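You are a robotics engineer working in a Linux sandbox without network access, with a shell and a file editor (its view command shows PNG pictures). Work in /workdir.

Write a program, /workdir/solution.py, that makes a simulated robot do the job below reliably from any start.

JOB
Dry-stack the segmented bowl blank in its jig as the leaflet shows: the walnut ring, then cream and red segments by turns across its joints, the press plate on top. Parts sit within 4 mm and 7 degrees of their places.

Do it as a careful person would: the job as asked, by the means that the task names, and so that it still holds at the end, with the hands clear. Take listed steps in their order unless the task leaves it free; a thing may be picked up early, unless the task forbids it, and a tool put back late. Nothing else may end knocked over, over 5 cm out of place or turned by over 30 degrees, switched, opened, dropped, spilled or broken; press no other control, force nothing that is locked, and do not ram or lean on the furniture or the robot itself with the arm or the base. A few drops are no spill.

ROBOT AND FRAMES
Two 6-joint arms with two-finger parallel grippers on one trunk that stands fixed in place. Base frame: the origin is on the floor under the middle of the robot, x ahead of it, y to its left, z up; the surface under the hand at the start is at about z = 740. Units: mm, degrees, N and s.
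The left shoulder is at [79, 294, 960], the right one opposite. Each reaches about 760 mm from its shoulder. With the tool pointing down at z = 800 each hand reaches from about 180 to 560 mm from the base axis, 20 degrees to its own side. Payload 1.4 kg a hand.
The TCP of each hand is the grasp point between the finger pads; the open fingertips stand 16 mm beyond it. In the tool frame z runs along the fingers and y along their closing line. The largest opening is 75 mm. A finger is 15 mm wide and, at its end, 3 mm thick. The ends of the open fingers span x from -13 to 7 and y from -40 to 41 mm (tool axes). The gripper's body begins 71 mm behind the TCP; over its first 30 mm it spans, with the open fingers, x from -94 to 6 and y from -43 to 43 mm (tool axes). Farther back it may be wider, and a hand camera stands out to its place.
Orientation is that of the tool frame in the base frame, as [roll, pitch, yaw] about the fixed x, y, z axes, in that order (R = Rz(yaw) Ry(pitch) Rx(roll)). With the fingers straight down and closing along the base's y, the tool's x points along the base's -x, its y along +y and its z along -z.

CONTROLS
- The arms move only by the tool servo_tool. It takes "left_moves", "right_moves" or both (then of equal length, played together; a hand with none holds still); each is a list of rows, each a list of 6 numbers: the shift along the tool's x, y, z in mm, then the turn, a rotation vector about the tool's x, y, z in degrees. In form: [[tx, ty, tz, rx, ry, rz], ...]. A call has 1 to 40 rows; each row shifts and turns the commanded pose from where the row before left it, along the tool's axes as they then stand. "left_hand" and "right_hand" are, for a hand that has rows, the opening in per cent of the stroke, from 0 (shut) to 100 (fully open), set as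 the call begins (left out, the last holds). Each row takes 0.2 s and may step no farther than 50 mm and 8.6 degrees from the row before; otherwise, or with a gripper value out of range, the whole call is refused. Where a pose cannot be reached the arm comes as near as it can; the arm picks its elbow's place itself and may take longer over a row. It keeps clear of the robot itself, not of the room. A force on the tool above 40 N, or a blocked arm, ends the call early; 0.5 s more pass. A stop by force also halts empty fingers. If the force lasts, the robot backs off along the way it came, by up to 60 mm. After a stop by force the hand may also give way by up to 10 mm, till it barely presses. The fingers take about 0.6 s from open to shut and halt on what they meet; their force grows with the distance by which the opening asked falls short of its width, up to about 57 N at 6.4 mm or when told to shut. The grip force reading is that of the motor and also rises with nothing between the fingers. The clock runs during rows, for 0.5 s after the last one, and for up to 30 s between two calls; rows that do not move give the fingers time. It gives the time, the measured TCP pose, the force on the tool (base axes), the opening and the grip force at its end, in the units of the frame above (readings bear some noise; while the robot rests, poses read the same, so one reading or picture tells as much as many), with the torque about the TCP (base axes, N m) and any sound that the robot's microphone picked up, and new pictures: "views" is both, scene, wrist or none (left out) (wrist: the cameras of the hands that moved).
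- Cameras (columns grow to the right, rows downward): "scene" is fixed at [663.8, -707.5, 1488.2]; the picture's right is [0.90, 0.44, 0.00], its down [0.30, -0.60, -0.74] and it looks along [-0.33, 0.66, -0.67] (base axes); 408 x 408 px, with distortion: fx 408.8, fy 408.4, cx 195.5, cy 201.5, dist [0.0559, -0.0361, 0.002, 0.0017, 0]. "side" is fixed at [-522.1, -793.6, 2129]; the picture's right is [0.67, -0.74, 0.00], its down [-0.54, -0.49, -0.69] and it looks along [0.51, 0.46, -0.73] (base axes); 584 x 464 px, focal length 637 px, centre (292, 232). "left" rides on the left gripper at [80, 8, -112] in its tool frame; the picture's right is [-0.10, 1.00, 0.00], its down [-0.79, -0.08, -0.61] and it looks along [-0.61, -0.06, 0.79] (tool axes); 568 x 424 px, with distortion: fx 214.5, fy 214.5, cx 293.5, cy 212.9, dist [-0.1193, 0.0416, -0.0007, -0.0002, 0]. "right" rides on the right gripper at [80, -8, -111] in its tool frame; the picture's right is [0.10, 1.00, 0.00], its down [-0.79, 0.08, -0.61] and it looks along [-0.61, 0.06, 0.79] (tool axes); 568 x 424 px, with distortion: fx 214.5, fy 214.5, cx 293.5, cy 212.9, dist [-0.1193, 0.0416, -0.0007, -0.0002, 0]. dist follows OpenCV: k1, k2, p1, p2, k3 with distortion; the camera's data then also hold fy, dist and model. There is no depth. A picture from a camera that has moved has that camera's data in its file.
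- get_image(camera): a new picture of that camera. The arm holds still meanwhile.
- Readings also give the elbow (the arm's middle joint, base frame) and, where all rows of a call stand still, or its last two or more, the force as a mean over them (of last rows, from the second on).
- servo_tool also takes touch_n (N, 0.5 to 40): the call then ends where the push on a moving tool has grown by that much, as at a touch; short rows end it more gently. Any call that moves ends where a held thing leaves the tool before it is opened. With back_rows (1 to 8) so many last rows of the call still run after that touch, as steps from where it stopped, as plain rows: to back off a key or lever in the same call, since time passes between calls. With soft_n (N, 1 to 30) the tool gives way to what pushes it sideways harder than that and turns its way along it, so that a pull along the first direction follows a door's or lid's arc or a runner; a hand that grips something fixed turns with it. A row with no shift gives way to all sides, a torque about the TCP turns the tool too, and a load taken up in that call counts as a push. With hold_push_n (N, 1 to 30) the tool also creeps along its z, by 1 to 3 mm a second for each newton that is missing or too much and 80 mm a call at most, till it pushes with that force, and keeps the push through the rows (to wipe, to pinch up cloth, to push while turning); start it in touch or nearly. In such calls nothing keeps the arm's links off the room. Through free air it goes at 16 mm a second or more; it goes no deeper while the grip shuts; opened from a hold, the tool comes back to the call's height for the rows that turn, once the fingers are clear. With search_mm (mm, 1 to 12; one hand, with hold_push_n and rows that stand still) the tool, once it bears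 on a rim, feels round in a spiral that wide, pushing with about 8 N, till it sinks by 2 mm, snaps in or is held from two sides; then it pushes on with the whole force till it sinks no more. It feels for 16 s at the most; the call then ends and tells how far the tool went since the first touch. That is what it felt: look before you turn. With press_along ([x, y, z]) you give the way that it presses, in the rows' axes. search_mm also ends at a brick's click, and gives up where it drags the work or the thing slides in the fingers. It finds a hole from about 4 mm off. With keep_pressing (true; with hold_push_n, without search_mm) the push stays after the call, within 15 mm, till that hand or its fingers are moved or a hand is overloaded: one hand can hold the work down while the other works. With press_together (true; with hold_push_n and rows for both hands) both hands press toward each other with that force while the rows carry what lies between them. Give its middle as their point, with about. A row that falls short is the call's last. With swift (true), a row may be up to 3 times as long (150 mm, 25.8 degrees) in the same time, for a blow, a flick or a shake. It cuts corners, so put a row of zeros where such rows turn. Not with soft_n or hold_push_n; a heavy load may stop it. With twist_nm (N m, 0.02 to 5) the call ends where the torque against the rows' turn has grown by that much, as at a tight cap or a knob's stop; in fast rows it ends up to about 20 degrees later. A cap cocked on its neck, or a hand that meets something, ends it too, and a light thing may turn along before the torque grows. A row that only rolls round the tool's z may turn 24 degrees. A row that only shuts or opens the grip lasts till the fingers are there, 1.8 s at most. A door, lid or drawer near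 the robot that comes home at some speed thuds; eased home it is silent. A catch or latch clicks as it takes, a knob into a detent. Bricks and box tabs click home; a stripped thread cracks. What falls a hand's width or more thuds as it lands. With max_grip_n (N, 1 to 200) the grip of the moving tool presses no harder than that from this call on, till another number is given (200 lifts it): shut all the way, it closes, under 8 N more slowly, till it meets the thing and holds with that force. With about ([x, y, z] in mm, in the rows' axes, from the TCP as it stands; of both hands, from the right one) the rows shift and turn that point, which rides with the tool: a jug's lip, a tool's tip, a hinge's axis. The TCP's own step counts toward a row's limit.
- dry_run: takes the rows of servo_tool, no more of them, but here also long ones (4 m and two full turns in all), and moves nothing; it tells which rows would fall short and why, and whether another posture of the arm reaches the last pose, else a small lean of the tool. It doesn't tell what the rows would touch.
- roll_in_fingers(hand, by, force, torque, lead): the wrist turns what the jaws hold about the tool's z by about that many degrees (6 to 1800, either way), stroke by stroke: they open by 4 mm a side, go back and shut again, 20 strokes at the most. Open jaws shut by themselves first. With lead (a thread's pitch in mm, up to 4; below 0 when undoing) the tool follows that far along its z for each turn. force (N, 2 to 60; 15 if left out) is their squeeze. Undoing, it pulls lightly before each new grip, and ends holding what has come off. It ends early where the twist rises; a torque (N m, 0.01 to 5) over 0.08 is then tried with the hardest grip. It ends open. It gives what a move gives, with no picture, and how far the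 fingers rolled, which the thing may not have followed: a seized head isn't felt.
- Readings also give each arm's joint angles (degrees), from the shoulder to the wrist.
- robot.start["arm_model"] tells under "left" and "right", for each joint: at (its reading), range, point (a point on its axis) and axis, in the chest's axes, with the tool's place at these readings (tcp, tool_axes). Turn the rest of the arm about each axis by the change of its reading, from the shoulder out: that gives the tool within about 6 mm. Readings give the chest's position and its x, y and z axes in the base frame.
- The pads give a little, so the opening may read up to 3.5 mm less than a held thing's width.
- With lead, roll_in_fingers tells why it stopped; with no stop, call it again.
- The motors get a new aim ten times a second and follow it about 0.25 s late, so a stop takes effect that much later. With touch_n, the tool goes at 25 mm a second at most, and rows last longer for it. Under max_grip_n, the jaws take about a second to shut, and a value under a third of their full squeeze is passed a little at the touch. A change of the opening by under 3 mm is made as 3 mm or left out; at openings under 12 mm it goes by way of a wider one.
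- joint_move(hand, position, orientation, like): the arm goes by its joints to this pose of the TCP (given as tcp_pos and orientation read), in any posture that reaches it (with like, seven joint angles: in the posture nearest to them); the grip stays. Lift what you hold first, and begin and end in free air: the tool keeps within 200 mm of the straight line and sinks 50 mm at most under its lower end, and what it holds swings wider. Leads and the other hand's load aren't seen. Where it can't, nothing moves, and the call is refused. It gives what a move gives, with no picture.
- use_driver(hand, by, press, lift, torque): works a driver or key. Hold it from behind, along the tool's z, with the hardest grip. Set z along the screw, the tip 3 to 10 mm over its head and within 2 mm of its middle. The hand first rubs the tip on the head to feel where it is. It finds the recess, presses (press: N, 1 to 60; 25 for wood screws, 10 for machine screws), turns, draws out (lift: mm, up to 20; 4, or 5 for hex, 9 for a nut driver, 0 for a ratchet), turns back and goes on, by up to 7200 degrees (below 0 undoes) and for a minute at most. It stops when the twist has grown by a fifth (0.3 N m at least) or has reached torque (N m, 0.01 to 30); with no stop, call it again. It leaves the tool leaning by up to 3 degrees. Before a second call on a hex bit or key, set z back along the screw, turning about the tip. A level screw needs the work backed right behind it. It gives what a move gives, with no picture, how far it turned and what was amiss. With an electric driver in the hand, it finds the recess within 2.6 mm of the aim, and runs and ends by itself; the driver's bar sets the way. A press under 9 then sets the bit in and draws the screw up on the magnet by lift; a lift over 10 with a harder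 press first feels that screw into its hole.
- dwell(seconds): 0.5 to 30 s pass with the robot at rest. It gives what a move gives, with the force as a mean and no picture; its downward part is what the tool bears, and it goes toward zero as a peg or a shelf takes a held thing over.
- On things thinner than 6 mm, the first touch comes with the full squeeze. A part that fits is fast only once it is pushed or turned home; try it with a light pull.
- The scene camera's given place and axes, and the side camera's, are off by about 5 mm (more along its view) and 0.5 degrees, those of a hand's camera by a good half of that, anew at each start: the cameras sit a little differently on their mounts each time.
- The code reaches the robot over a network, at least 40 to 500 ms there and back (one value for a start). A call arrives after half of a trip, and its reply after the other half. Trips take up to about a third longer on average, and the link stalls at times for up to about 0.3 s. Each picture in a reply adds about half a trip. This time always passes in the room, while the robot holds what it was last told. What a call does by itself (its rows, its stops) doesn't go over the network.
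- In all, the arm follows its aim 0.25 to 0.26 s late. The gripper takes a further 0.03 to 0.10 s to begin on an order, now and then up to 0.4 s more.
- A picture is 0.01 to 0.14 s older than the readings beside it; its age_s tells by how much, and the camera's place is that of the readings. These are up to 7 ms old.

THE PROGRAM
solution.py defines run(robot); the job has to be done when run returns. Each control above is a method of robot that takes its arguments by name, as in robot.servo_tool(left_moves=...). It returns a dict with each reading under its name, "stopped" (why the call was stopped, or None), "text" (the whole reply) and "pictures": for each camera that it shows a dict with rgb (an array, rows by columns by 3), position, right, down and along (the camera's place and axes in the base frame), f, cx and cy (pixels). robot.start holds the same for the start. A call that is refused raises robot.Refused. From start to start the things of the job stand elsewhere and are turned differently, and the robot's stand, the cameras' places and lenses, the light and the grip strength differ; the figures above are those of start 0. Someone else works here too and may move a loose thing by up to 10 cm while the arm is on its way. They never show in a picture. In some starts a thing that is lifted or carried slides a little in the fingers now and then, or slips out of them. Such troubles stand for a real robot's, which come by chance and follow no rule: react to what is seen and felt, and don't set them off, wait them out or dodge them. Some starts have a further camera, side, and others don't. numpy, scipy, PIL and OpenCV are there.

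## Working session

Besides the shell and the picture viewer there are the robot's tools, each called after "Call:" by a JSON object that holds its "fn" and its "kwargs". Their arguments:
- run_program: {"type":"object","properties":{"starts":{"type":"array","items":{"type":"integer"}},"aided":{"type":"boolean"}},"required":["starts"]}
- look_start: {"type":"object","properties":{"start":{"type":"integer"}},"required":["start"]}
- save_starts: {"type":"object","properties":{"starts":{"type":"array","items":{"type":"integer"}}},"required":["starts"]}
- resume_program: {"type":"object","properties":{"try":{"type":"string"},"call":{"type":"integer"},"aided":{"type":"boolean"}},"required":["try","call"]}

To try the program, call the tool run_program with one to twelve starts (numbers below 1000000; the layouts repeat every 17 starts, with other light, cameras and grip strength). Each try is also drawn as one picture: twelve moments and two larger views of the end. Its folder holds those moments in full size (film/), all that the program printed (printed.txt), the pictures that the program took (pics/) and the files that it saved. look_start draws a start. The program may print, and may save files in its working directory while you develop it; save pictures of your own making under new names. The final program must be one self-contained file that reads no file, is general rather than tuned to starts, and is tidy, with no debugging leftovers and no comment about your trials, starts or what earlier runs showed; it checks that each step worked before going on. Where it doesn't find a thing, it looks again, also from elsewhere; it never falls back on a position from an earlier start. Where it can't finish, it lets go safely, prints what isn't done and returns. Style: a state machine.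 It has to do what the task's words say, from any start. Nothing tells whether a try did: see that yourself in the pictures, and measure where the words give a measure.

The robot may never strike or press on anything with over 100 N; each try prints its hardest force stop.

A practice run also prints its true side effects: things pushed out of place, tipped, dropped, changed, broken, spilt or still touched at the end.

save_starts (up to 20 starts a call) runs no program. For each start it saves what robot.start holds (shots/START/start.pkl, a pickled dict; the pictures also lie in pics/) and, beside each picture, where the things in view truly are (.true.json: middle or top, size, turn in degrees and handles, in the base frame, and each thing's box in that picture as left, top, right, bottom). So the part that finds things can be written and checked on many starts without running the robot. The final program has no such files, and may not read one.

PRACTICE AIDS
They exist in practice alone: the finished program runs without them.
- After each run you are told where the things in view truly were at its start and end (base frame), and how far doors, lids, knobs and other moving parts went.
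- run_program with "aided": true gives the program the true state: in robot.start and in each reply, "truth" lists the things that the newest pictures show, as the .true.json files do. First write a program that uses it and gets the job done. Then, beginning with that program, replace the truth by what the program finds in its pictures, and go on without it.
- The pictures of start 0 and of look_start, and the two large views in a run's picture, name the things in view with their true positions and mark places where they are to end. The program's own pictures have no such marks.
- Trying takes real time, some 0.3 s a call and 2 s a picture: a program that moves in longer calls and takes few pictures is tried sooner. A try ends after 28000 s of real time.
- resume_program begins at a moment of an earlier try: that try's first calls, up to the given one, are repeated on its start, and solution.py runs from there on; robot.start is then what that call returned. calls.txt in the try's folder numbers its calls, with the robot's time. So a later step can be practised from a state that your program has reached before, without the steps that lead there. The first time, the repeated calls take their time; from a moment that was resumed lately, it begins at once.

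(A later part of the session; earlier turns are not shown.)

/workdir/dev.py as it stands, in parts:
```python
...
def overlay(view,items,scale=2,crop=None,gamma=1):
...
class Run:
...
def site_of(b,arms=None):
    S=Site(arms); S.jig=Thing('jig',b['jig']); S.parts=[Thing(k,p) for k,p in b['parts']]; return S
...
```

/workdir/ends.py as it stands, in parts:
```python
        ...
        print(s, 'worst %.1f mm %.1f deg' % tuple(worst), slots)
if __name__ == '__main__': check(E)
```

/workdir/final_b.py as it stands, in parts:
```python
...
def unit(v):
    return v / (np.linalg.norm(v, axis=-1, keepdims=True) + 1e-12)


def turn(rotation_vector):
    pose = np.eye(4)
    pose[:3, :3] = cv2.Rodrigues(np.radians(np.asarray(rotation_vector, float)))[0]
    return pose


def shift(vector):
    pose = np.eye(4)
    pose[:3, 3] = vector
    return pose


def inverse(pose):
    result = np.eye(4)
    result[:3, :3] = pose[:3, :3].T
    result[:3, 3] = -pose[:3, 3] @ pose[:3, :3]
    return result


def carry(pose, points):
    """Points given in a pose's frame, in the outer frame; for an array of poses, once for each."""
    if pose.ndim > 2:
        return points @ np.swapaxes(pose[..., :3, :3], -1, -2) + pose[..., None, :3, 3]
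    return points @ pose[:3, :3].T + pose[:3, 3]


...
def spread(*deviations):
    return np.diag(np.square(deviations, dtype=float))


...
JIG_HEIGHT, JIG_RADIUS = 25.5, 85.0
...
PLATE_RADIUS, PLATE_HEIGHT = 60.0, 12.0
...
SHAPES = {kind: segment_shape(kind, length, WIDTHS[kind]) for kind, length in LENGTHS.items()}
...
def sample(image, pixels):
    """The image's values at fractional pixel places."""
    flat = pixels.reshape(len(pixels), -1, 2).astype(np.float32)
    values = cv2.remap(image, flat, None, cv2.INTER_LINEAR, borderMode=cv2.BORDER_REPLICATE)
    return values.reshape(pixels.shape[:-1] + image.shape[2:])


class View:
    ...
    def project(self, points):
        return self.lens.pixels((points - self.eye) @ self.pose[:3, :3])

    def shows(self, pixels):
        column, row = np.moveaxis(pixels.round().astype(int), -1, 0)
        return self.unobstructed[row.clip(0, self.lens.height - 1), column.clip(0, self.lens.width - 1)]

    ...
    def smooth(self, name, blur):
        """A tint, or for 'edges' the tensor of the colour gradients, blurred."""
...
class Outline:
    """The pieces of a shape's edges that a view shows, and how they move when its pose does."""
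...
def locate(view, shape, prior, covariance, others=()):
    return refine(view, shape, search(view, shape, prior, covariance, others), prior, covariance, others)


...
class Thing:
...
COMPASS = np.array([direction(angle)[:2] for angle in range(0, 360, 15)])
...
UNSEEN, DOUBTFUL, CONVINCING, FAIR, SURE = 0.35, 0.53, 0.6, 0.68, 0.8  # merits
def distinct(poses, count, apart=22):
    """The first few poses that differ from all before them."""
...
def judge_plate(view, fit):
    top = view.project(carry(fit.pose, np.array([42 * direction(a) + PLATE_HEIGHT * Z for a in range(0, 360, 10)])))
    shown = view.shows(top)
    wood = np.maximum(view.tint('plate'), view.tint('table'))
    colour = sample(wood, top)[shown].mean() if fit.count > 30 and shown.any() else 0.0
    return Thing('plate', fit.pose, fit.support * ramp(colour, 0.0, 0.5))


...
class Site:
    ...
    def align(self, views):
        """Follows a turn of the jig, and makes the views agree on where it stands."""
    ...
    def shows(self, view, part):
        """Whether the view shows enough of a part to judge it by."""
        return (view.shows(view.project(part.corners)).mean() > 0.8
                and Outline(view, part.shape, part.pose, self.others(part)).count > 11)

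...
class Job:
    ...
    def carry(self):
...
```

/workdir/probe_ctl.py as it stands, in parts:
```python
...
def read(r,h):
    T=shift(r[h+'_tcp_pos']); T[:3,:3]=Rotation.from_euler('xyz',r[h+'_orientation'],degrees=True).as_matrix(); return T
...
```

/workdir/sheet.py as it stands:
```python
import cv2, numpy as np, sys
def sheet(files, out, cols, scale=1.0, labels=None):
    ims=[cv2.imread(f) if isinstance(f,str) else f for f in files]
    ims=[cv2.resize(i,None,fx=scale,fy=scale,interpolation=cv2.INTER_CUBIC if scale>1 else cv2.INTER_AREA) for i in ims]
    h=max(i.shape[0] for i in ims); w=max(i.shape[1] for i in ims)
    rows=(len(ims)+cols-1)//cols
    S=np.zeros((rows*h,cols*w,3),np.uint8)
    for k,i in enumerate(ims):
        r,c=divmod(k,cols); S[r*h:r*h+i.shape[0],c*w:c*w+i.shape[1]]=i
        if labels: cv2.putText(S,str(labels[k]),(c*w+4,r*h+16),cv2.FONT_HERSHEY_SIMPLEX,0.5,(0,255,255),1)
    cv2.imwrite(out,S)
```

View /workdir/v/a.png

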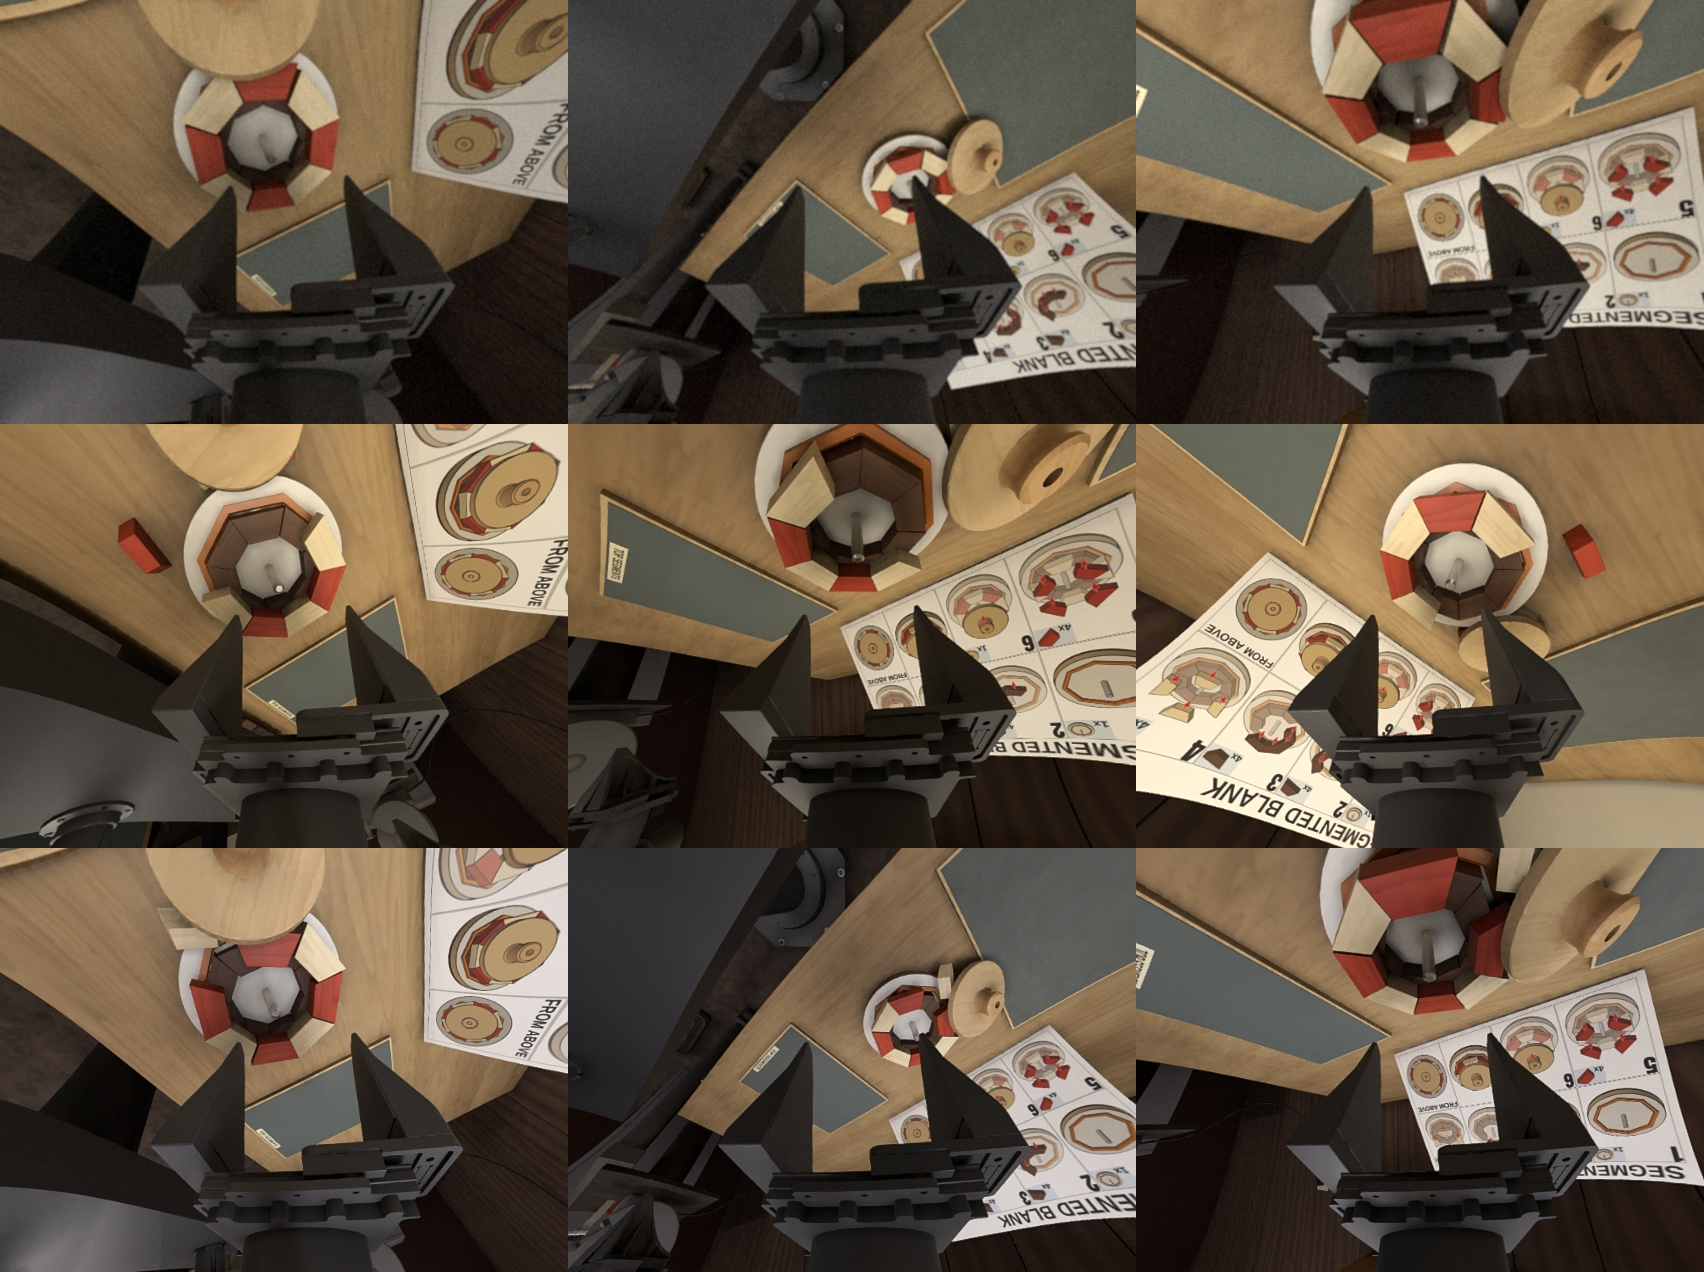

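View /workdir/v/b.png

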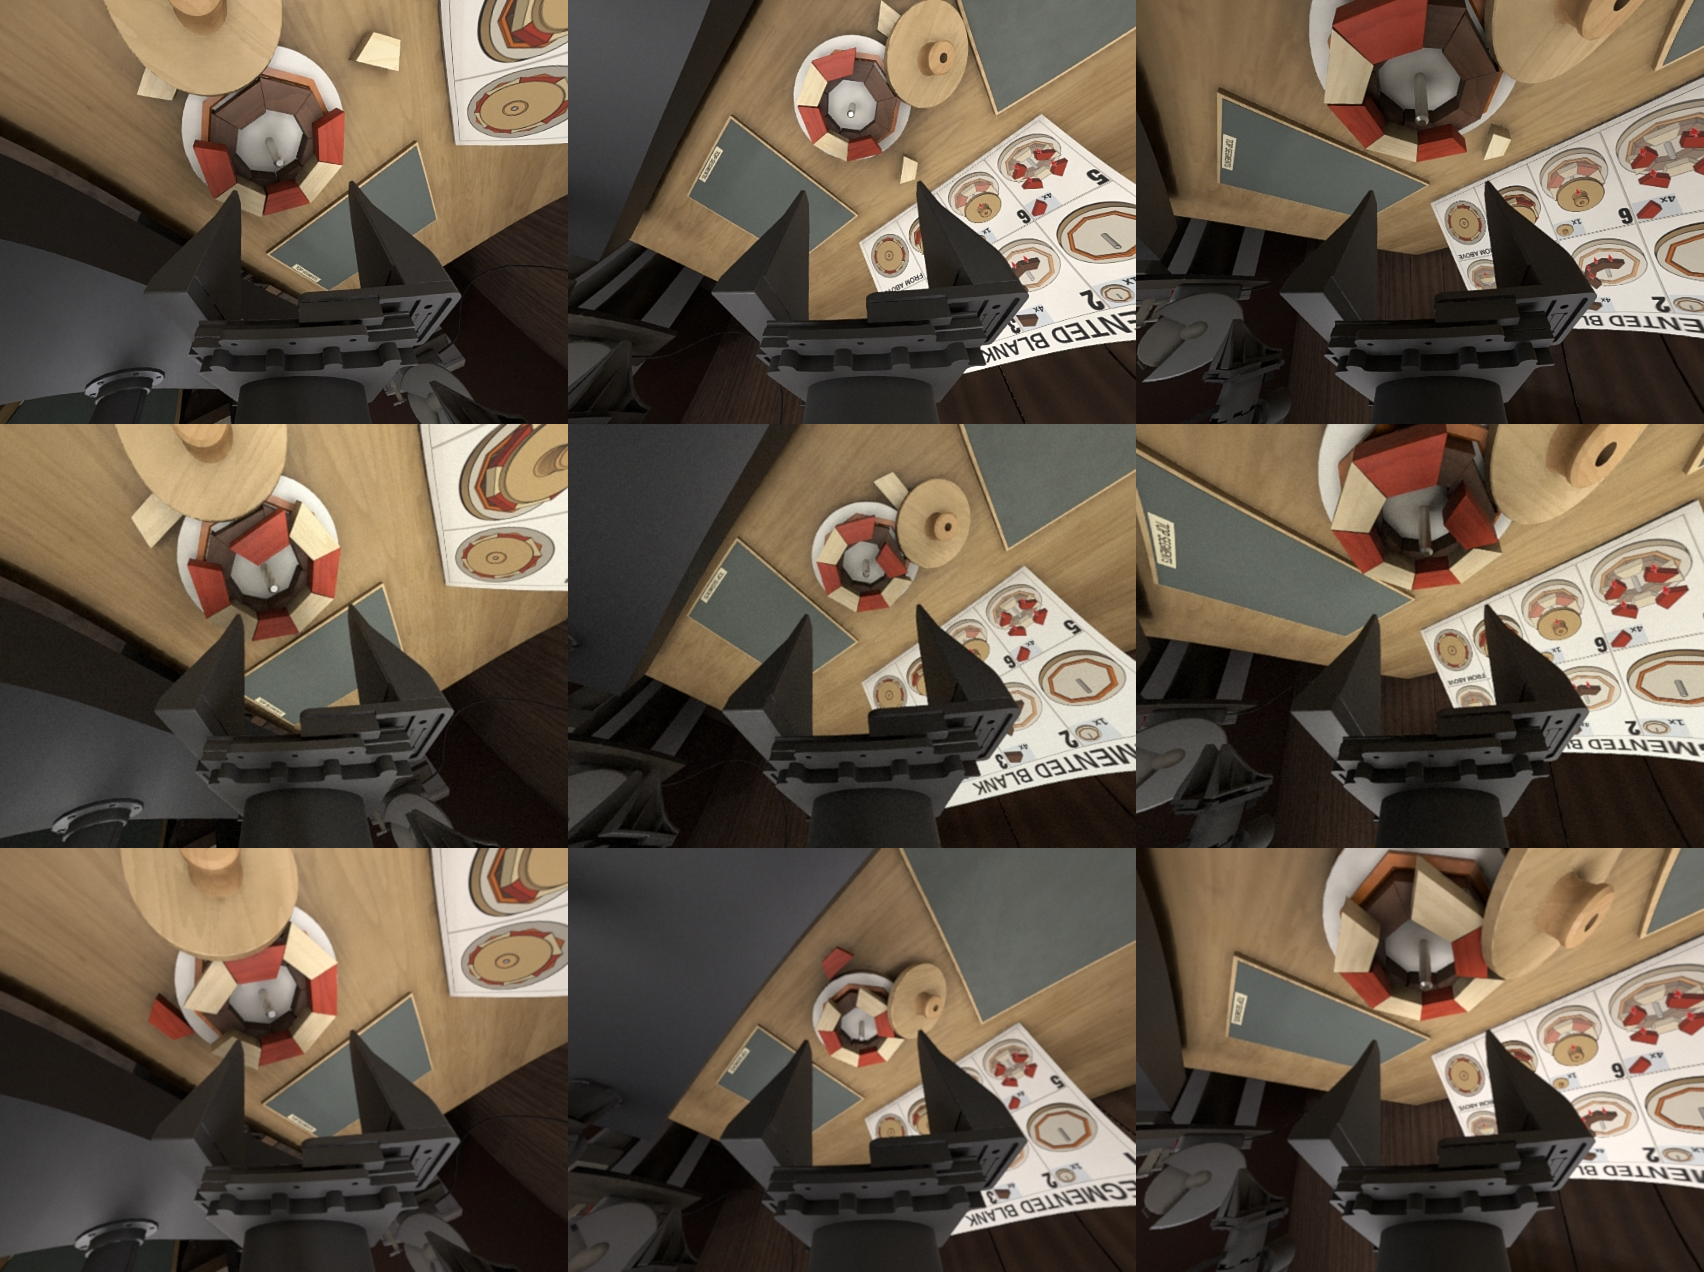

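```bash
cd /workdir && cat edit.py && cat > fall0.py <<'E'
from dev import *
import re
def propped_poses():
    leaning = [(out, PLATE_RADIUS * np.sin(np.radians(tilt)) - JIG_HEIGHT, tilt)
               for out in range(60, 145, 6) for tilt in range(10, 66, 6)]
    on_top = [(out, up, tilt) for out in range(0, 70, 6) for up, tilt in ((38, 0), (48, 12), (45, 24))]
    sections = np.array([shift([out, 0, up]) @ turn(tilt * Y) for out, up, tilt in leaning + on_top])
    return np.vstack([turn(yaw * Z) @ sections for yaw in range(0, 360, 4)])
def edge_score(view, points, tangents, blur):
    pixels = view.project(points)
    x, y = np.moveaxis(unit(view.project(points + tangents) - pixels), -1, 0)
    tensor = sample(view.smooth('edges', blur), pixels)
    return (view.shows(pixels) * np.sum(tensor * np.stack([y * y - 0.25, -x * y, x * x - 0.25], -1), -1)).sum(-1)
def find_propped(views, jig, verbose=False):
    poses = jig.pose @ propped_poses()
    points = carry(poses, PLATE_RADIUS * np.c_[COMPASS, 0*COMPASS[:,0]] + PLATE_HEIGHT * Z)
    tangents = unit(np.roll(points, 1, 1) - np.roll(points, -1, 1))
    score = sum(edge_score(view, points, tangents, 3.0) for view in views)
    out=[]
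    order=np.argsort(-score)[:400]
    for pose in distinct(poses[order], 6, 25):
        doubt = spread(6, 6, 5, 6, 6, 0.1); merits=[]
        for view in 2*sorted(views,key=lambda v:-Outline(v,SHAPES['plate'],pose,()).count):
            fit = locate(view, SHAPES['plate'], pose, doubt)
            m=judge_plate(view, fit).merit
            merits.append((round(m,2),fit.count))
            if m > CONVINCING:
                pose, doubt = fit.pose, fit.covariance + spread(2,2,2,2,2,.1)
        t=Thing('plate',pose); out.append((np.mean([m for m,c in merits[len(views):] if c>30] or [0]),pose))
        if verbose: print('   ',(inverse(jig.pose)@pose)[:3,3],round(t.tilt),[(float(a),b) for a,b in merits])
    return max(out,key=lambda o:o[0])
if __name__=='__main__':
  ims=[]
  for r in ['3','5','6','8','9','12','15','114']:
    R=Run('032_start'+r)
    n=int(re.findall(r'\[(\d+)\] DROPPED',open(f'runs/032_start{r}/printed.txt').read())[-1])
    vv=[v for v in R.views if v['state']=='verify' and v['n']>n][:3]
    views=[R.view(v) for v in vv]; S=site_of(vv[2]['before'])
    print(r,{t['name'] for t in vv[0]['truth']}, [ (t['centre'],t.get('tilt')) for t in vv[0]['truth'] if 'plate' in t['name']])
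    t0=time.time(); m,pose=find_propped(views,S.jig,True); print(m,time.time()-t0)
    ims+=[overlay(v,[(SHAPES['plate'],pose)],1) for v in views]
  rows=[np.hstack(ims[i:i+3]) for i in range(0,24,3)]
  cv2.imwrite('v/a.png',np.vstack(rows[:4])); cv2.imwrite('v/b.png',np.vstack(rows[4:]))
E
python fall0.py
```

```text
def sub(path, old, new, count=1):
    s = open(path).read()
    assert s.count(old) >= 1, (path, old[:60])
    assert count == 0 or s.count(old) == count, (path, s.count(old), old[:60])
    open(path, 'w').write(s.replace(old, new))
def between(path, start, end, new):
    """replace from `start` up to (not including) `end`"""
    s = open(path).read()
    assert s.count(start) == 1, (path, s.count(start), start[:60])
    i = s.index(start); j = s.index(end, i + 1) if end else len(s)
    open(path, 'w').write(s[:i] + new + s[j:])
V,F,C,A,P,J=['/workdir/src/'+f for f in('20_vision.py','25_finding.py','30_calibration.py','40_arm.py','50_planning.py','60_job.py')]
3 {'maple segment', 'padauk segment', 'walnut segment', 'ring jig'} []
    [ 20.32 -81.5   17.66] 46 [(0.26, 84), (0.08, 49), (0.21, 51), (0.26, 84), (0.08, 49), (0.21, 51)]
    [ 29.67 -91.3   28.43] 64 [(0.07, 52), (0.0, 27), (0.0, 23), (0.07, 52), (0.0, 27), (0.0, 23)]
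    [126.89  36.38  25.38] 57 [(0.04, 48), (0.11, 51), (0.0, 18), (0.04, 48), (0.11, 51), (0.0, 18)]
    [-10.18  -6.36  45.  ] 25 [(0.1, 96), (0.2, 87), (0.08, 75), (0.1, 96), (0.2, 87), (0.08, 75)]
    [ 39.   -67.55  13.07] 40 [(0.35, 85), (0.28, 60), (0.17, 80), (0.35, 85), (0.28, 60), (0.17, 80)]
    [  2.72 -77.95   2.67] 28 [(0.33, 92), (0.23, 84), (0.41, 65), (0.33, 92), (0.23, 84), (0.41, 65)]
0.3233333333333333 1.0984222888946533
5 {'maple segment', 'padauk segment', 'walnut segment', 'ring jig'} []
    [  -3.56 -101.94   13.07] 40 [(0.34, 85), (0.49, 63), (0.24, 70), (0.34, 85), (0.49, 63), (0.24, 70)]
    [   3.98 -113.93   25.38] 58 [(0.05, 70), (0.0, 27), (0.05, 43), (0.05, 70), (0.0, 27), (0.05, 43)]
    [  11.59 -115.98   22.33] 53 [(0.76, 70), (0.0, 13), (0.0, 29), (0.74, 70), (0.0, 12), (0.0, 27)]
    [ -26.13 -104.79   17.66] 46 [(0.31, 85), (0.25, 72), (0.5, 68), (0.31, 85), (0.25, 72), (0.5, 68)]
    [ 10.03 -95.47  -8.96] 16 [(0.39, 92), (0.43, 84), (0.45, 78), (0.39, 92), (0.43, 84), (0.45, 78)]
    [ -19.28 -107.75   34.9 ] 58 [(0.73, 77), (0.0, 32), (0.0, 10), (0.9, 80), (0.0, 30), (0.0, 11)]
0.9 0.9276344776153564
6 {'maple segment', 'padauk segment', 'walnut segment', 'ring jig'} []
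    [  32.82 -100.56   15.75] 44 [(0.15, 61), (0.88, 60), (0.12, 51), (0.14, 61), (0.28, 53), (0.12, 51)]
    [112.76  41.04   8.05] 34 [(0.19, 81), (0.0, 24), (0.0, 76), (0.19, 81), (0.0, 24), (0.0, 76)]
    [135.87  25.58  23.15] 56 [(0.96, 80), (0.0, 23), (0.0, 20), (0.01, 52), (0.0, 23), (0.0, 20)]
    [121.94  41.24  33.28] 56 [(0.93, 71), (0.0, 21), (0.0, 19), (0.96, 72), (0.0, 21), (0.0, 14)]
    [ 45.98 -98.9   13.48] 43 [(0.2, 80), (0.7, 62), (0.12, 51), (0.2, 69), (0.4, 55), (0.12, 51)]
    [  45.94 -109.18   33.76] 63 [(0.71, 48), (0.0, 17), (0.0, 2), (0.87, 39), (0.0, 17), (0.0, 3)]
0.96 0.9496681690216064
8 {'maple segment', 'padauk segment', 'walnut segment', 'ring jig'} []
    [  -3.98 -113.93   13.07] 40 [(0.34, 85), (0.37, 61), (0.16, 80), (0.34, 85), (0.37, 61), (0.16, 80)]
    [   4.4  -125.92   25.38] 58 [(0.1, 80), (0.0, 30), (0.18, 45), (0.1, 80), (0.0, 30), (0.18, 45)]
    [  19.87 -114.72   14.9 ] 43 [(0.32, 83), (0.87, 61), (0.14, 51), (0.26, 84), (0.35, 53), (0.14, 51)]
    [ -27.58 -110.61   13.07] 40 [(0.36, 86), (0.2, 51), (0.28, 70), (0.36, 86), (0.2, 51), (0.28, 70)]
    [ -21.88 -124.09   25.38] 58 [(0.14, 78), (0.03, 34), (0.0, 13), (0.14, 78), (0.03, 34), (0.0, 13)]
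    [-11.74   2.49  45.  ] 24 [(0.3, 92), (0.05, 83), (0.12, 76), (0.3, 92), (0.05, 83), (0.12, 76)]
0.29 1.0886707305908203
9 {'maple segment', 'padauk segment', 'walnut segment', 'ring jig'} []
    [ 38.32 -79.04  15.5 ] 47 [(0.18, 50), (0.18, 74), (0.82, 44), (0.18, 50), (0.17, 69), (0.11, 44)]
    [ 0.63 -0.23 35.46] 0 [(0.87, 91), (0.82, 90), (0.9, 86), (0.87, 91), (0.82, 90), (0.9, 86)]
    [ 0.21 -0.69 34.7 ] 0 [(0.88, 92), (0.86, 88), (0.8, 87), (0.88, 92), (0.86, 88), (0.8, 87)]
    [ 0.63 -0.23 35.46] 0 [(0.87, 91), (0.82, 90), (0.9, 86), (0.87, 91), (0.82, 90), (0.9, 86)]
    [ 0.21 -0.69 34.7 ] 0 [(0.88, 92), (0.86, 88), (0.8, 87), (0.88, 92), (0.86, 88), (0.8, 87)]
    [ 0.27 -0.72 34.63] 0 [(0.85, 91), (0.87, 88), (0.81, 87), (0.85, 91), (0.87, 88), (0.8, 87)]
0.8633333333333333 1.0222702026367188
12 {'maple segment', 'padauk segment', 'walnut segment', 'ring jig'} []
    [ 10.03 -95.47  13.07] 40 [(0.27, 84), (0.46, 59), (0.19, 50), (0.27, 84), (0.46, 59), (0.19, 50)]
    [  18.75 -106.36   25.38] 58 [(0.14, 50), (0.0, 25), (0.16, 44), (0.14, 50), (0.0, 25), (0.16, 44)]
    [  -3.77 -107.93   25.38] 58 [(0.13, 80), (0.0, 28), (0.14, 64), (0.13, 80), (0.0, 28), (0.14, 64)]
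    [  2.93 -83.95  -3.02] 22 [(0.35, 93), (0.33, 82), (0.44, 76), (0.35, 93), (0.33, 82), (0.44, 76)]
    [-16.67 -94.54  13.07] 40 [(0.31, 82), (0.3, 57), (0.2, 80), (0.31, 82), (0.3, 57), (0.2, 80)]
    [ 22.3  -87.2   12.52] 41 [(0.34, 84), (0.0, 30), (0.63, 35), (0.3, 84), (0.59, 58), (0.63, 34)]
0.5066666666666667 0.9692013263702393
15 {'maple segment', 'padauk segment', 'walnut segment', 'ring jig'} []
    [ 10.02 -90.45  22.53] 61 [(0.97, 74), (0.0, 25), (0.0, 29), (0.08, 46), (0.0, 25), (0.0, 29)]
    [ 15.63 -88.63  28.43] 63 [(0.09, 47), (0.0, 24), (0.0, 29), (0.09, 47), (0.0, 24), (0.0, 29)]
    [  2.51 -71.96   2.67] 27 [(0.43, 87), (0.23, 82), (0.19, 77), (0.43, 87), (0.23, 82), (0.19, 77)]
    [-12.   0.  45.] 24 [(0.11, 97), (0.19, 92), (0.02, 81), (0.11, 97), (0.19, 92), (0.02, 81)]
    [ 22.25 -68.48   8.05] 33 [(0.35, 85), (0.25, 82), (0.21, 73), (0.35, 85), (0.25, 82), (0.21, 73)]
    [-11.54  -3.31  38.  ] 1 [(0.16, 97), (0.11, 90), (0.05, 86), (0.16, 97), (0.11, 90), (0.05, 86)]
0.2833333333333334 1.081376075744629
114 {'maple segment', 'padauk segment', 'walnut segment', 'ring jig'} []
    [  17.31 -100.32   20.78] 52 [(0.3, 59), (0.93, 46), (0.0, 28), (0.09, 44), (0.93, 46), (0.0, 27)]
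    [ -3.35 -95.94   8.05] 34 [(0.46, 63), (0.15, 51), (0.3, 53), (0.46, 63), (0.15, 51), (0.3, 53)]
    [  8.78 -83.54  -3.02] 22 [(0.29, 82), (0.41, 83), (0.35, 75), (0.29, 82), (0.41, 83), (0.35, 75)]
    [-23.94  -1.67  38.  ] 0 [(0.18, 93), (0.13, 90), (0.12, 84), (0.18, 93), (0.13, 90), (0.12, 84)]
    [ 34.25 -97.14  15.76] 53 [(0.69, 64), (0.0, 30), (0.91, 55), (0.12, 37), (0.0, 30), (0.91, 55)]
    [-11.97   0.84  45.  ] 24 [(0.19, 94), (0.29, 89), (0.14, 73), (0.19, 94), (0.29, 89), (0.14, 73)]
0.515 0.9932923316955566
```

```bash
cd /workdir && cat > fall1.py <<'E'
from dev import *
import re
from fall0 import propped_poses, edge_score
def get(r):
    R=Run('032_start'+r)
    n=int(re.findall(r'\[(\d+)\] DROPPED',open(f'runs/032_start{r}/printed.txt').read())[-1])
    vv=[v for v in R.views if v['state']=='verify' and v['n']>n][:3]
    views=[R.view(v) for v in vv]; S=site_of(vv[2]['before']); S.align(views)
    return views,S
RING=np.c_[COMPASS,0*COMPASS[:,0]]
def scores(views,poses):
    points = carry(poses, PLATE_RADIUS * RING + PLATE_HEIGHT * Z)
    tangents = unit(np.roll(points, 1, 1) - np.roll(points, -1, 1))
    inner = carry(poses, 50 * RING + PLATE_HEIGHT * Z)
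    out=[]
    for v in views:
        e=edge_score(v,points,tangents,3.0)/24
        px=v.project(inner); sh=v.shows(px)
        wood=np.maximum(v.smooth('plate',1.6),v.smooth('table',1.6))
        w=((sample(wood,px)-0.7)*sh).mean(1)
        pl=(sample(v.smooth('edges',1.6)@np.float32([1,0,1]),px)*sh).mean(1)
        facing=(unit(v.eye-poses[:,:3,3])*poses[:,:3,2]).sum(1)>0.1
        out.append(np.array([e,w,pl])*facing)
    return np.array(out)
if __name__=='__main__':
  ims=[]
  for r in ['3','5','6','8','9','12','15','114']:
    views,S=get(r); poses=S.jig.pose@propped_poses()
    s=scores(views,poses); tot=(s[:,0]+0.5*s[:,1]-1.0*s[:,2]).sum(0)
    o=np.argsort(-tot); print(r)
    best=distinct(poses[o[:400]],4,25)
    for p in best:
        k=np.argmin(np.abs(poses-p).sum((1,2))); print('  ',(inverse(S.jig.pose)@p)[:3,3],round(Thing('plate',p).tilt),tot[k].round(2),s[:,:,k].T.round(2).tolist())
    ims+=[overlay(v,[(SHAPES['plate'],best[0])],1) for v in views]
  rows=[np.hstack(ims[i:i+3]) for i in range(0,24,3)]
  cv2.imwrite('v/a.png',np.vstack(rows[:4])); cv2.imwrite('v/b.png',np.vstack(rows[4:]))
E
python fall1.py
```

```text
3
   [ -4.82 137.92  -8.96] 16 0.53 [[0.06, 0.29, 0.1], [0.09, 0.3, 0.15], [0.02, 0.1, 0.07]]
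   [-99.27 -95.86 -15.08] 10 0.29 [[0.08, 0.13, 0.11], [0.12, 0.3, 0.12], [0.08, 0.14, 0.08]]
   [-111.25  -59.15    8.05] 35 0.29 [[0.09, 0.07, 0.06], [0.19, 0.3, 0.09], [0.09, 0.12, 0.02]]
   [-106.79  -77.59   -3.02] 22 0.27 [[0.11, 0.1, 0.09], [0.15, 0.3, 0.11], [0.13, 0.16, 0.02]]
5
   [ 27.58 110.61   2.67] 28 0.31 [[0.07, 0.34, 0.12], [0.12, 0.27, 0.07], [0.06, 0.24, 0.14]]
   [-122.12  -76.31   -8.96] 16 0.17 [[0.07, 0.11, 0.09], [0.1, 0.3, 0.12], [0.08, 0.21, 0.08]]
   [104.14 -46.37   2.67] 28 0.17 [[0.06, 0.02, 0.14], [0.26, 0.11, 0.3], [0.14, 0.05, 0.2]]
   [112.89 -15.87   2.67] 28 0.13 [[0.07, 0.01, 0.13], [0.3, 0.0, 0.3], [0.16, 0.0, 0.21]]
6
   [ -4.61 131.92 -15.08] 10 0.52 [[0.14, 0.13, 0.21], [0.12, 0.13, 0.16], [0.02, 0.06, 0.08]]
   [ 95.85 -34.89   8.05] 34 0.26 [[0.07, 0.0, 0.06], [0.26, 0.0, 0.27], [0.07, 0.0, 0.07]]
   [-135.32   49.25   17.66] 46 0.26 [[0.12, 0.0, 0.06], [0.3, 0.0, 0.29], [0.15, 0.0, 0.07]]
   [ -77.17 -114.41  -15.08] 10 0.25 [[0.1, 0.13, 0.03], [0.14, 0.2, 0.06], [0.1, 0.08, 0.02]]
8
   [ 33.37 102.71   2.67] 28 0.37 [[0.05, 0.29, 0.12], [0.14, 0.26, 0.07], [0.02, 0.18, 0.12]]
   [ 92.23 -67.01   2.67] 28 0.34 [[0.05, 0.04, 0.12], [0.26, 0.17, 0.3], [0.06, 0.04, 0.12]]
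   [109.58 -31.42   2.67] 28 0.28 [[0.05, 0.01, 0.13], [0.3, 0.1, 0.29], [0.07, 0.02, 0.16]]
   [-110.31  -92.56  -15.08] 10 0.26 [[0.06, 0.1, 0.1], [0.15, 0.3, 0.16], [0.06, 0.17, 0.08]]
9
   [-0.  0. 38.] 0 0.87 [[0.26, 0.31, 0.27], [0.27, 0.22, 0.29], [0.08, 0.18, 0.1]]
   [-0.  0. 38.] 0 0.87 [[0.26, 0.31, 0.27], [0.27, 0.22, 0.29], [0.08, 0.18, 0.1]]
   [-0.  0. 38.] 0 0.87 [[0.26, 0.31, 0.27], [0.27, 0.22, 0.29], [0.08, 0.18, 0.1]]
   [-0.  0. 38.] 0 0.87 [[0.26, 0.31, 0.27], [0.27, 0.22, 0.29], [0.08, 0.18, 0.1]]
12
   [ 19.8  112.27 -15.08] 10 0.62 [[0.12, 0.27, 0.12], [0.15, 0.3, 0.12], [0.02, 0.12, 0.04]]
   [ 11.29 107.41   2.67] 28 0.4 [[0.11, 0.2, 0.06], [0.15, 0.3, 0.14], [0.05, 0.13, 0.1]]
   [110.31  92.56   2.67] 28 0.23 [[0.02, 0.08, 0.13], [0.07, 0.3, 0.3], [0.02, 0.15, 0.17]]
   [-98.05 -28.12  17.66] 46 0.23 [[0.11, 0.07, 0.07], [0.17, 0.27, 0.14], [0.13, 0.15, 0.06]]
15
   [ 11.29 107.41  -8.96] 17 0.58 [[0.15, 0.28, 0.14], [0.16, 0.3, 0.14], [0.05, 0.14, 0.1]]
   [111.51 -23.7    2.67] 28 0.32 [[0.11, 0.07, 0.11], [0.3, 0.25, 0.3], [0.12, 0.12, 0.15]]
   [  3.56 101.94   8.05] 35 0.27 [[0.11, 0.22, 0.05], [0.13, 0.29, 0.13], [0.13, 0.15, 0.11]]
   [113.72   7.95   2.67] 28 0.27 [[0.05, 0.05, 0.1], [0.3, 0.25, 0.3], [0.09, 0.11, 0.15]]
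114
   [23.22 93.15  8.05] 33 0.48 [[0.16, 0.25, 0.11], [0.19, 0.27, 0.19], [0.03, 0.18, 0.15]]
   [109.58 -31.42   2.67] 28 0.42 [[0.05, 0.07, 0.12], [0.3, 0.29, 0.29], [0.06, 0.07, 0.14]]
   [130.72 -18.37  -3.02] 22 0.36 [[0.03, 0.05, 0.12], [0.3, 0.26, 0.29], [0.05, 0.08, 0.13]]
   [119.71   8.37   2.67] 28 0.35 [[0.04, 0.03, 0.06], [0.3, 0.2, 0.3], [0.06, 0.04, 0.08]]
```

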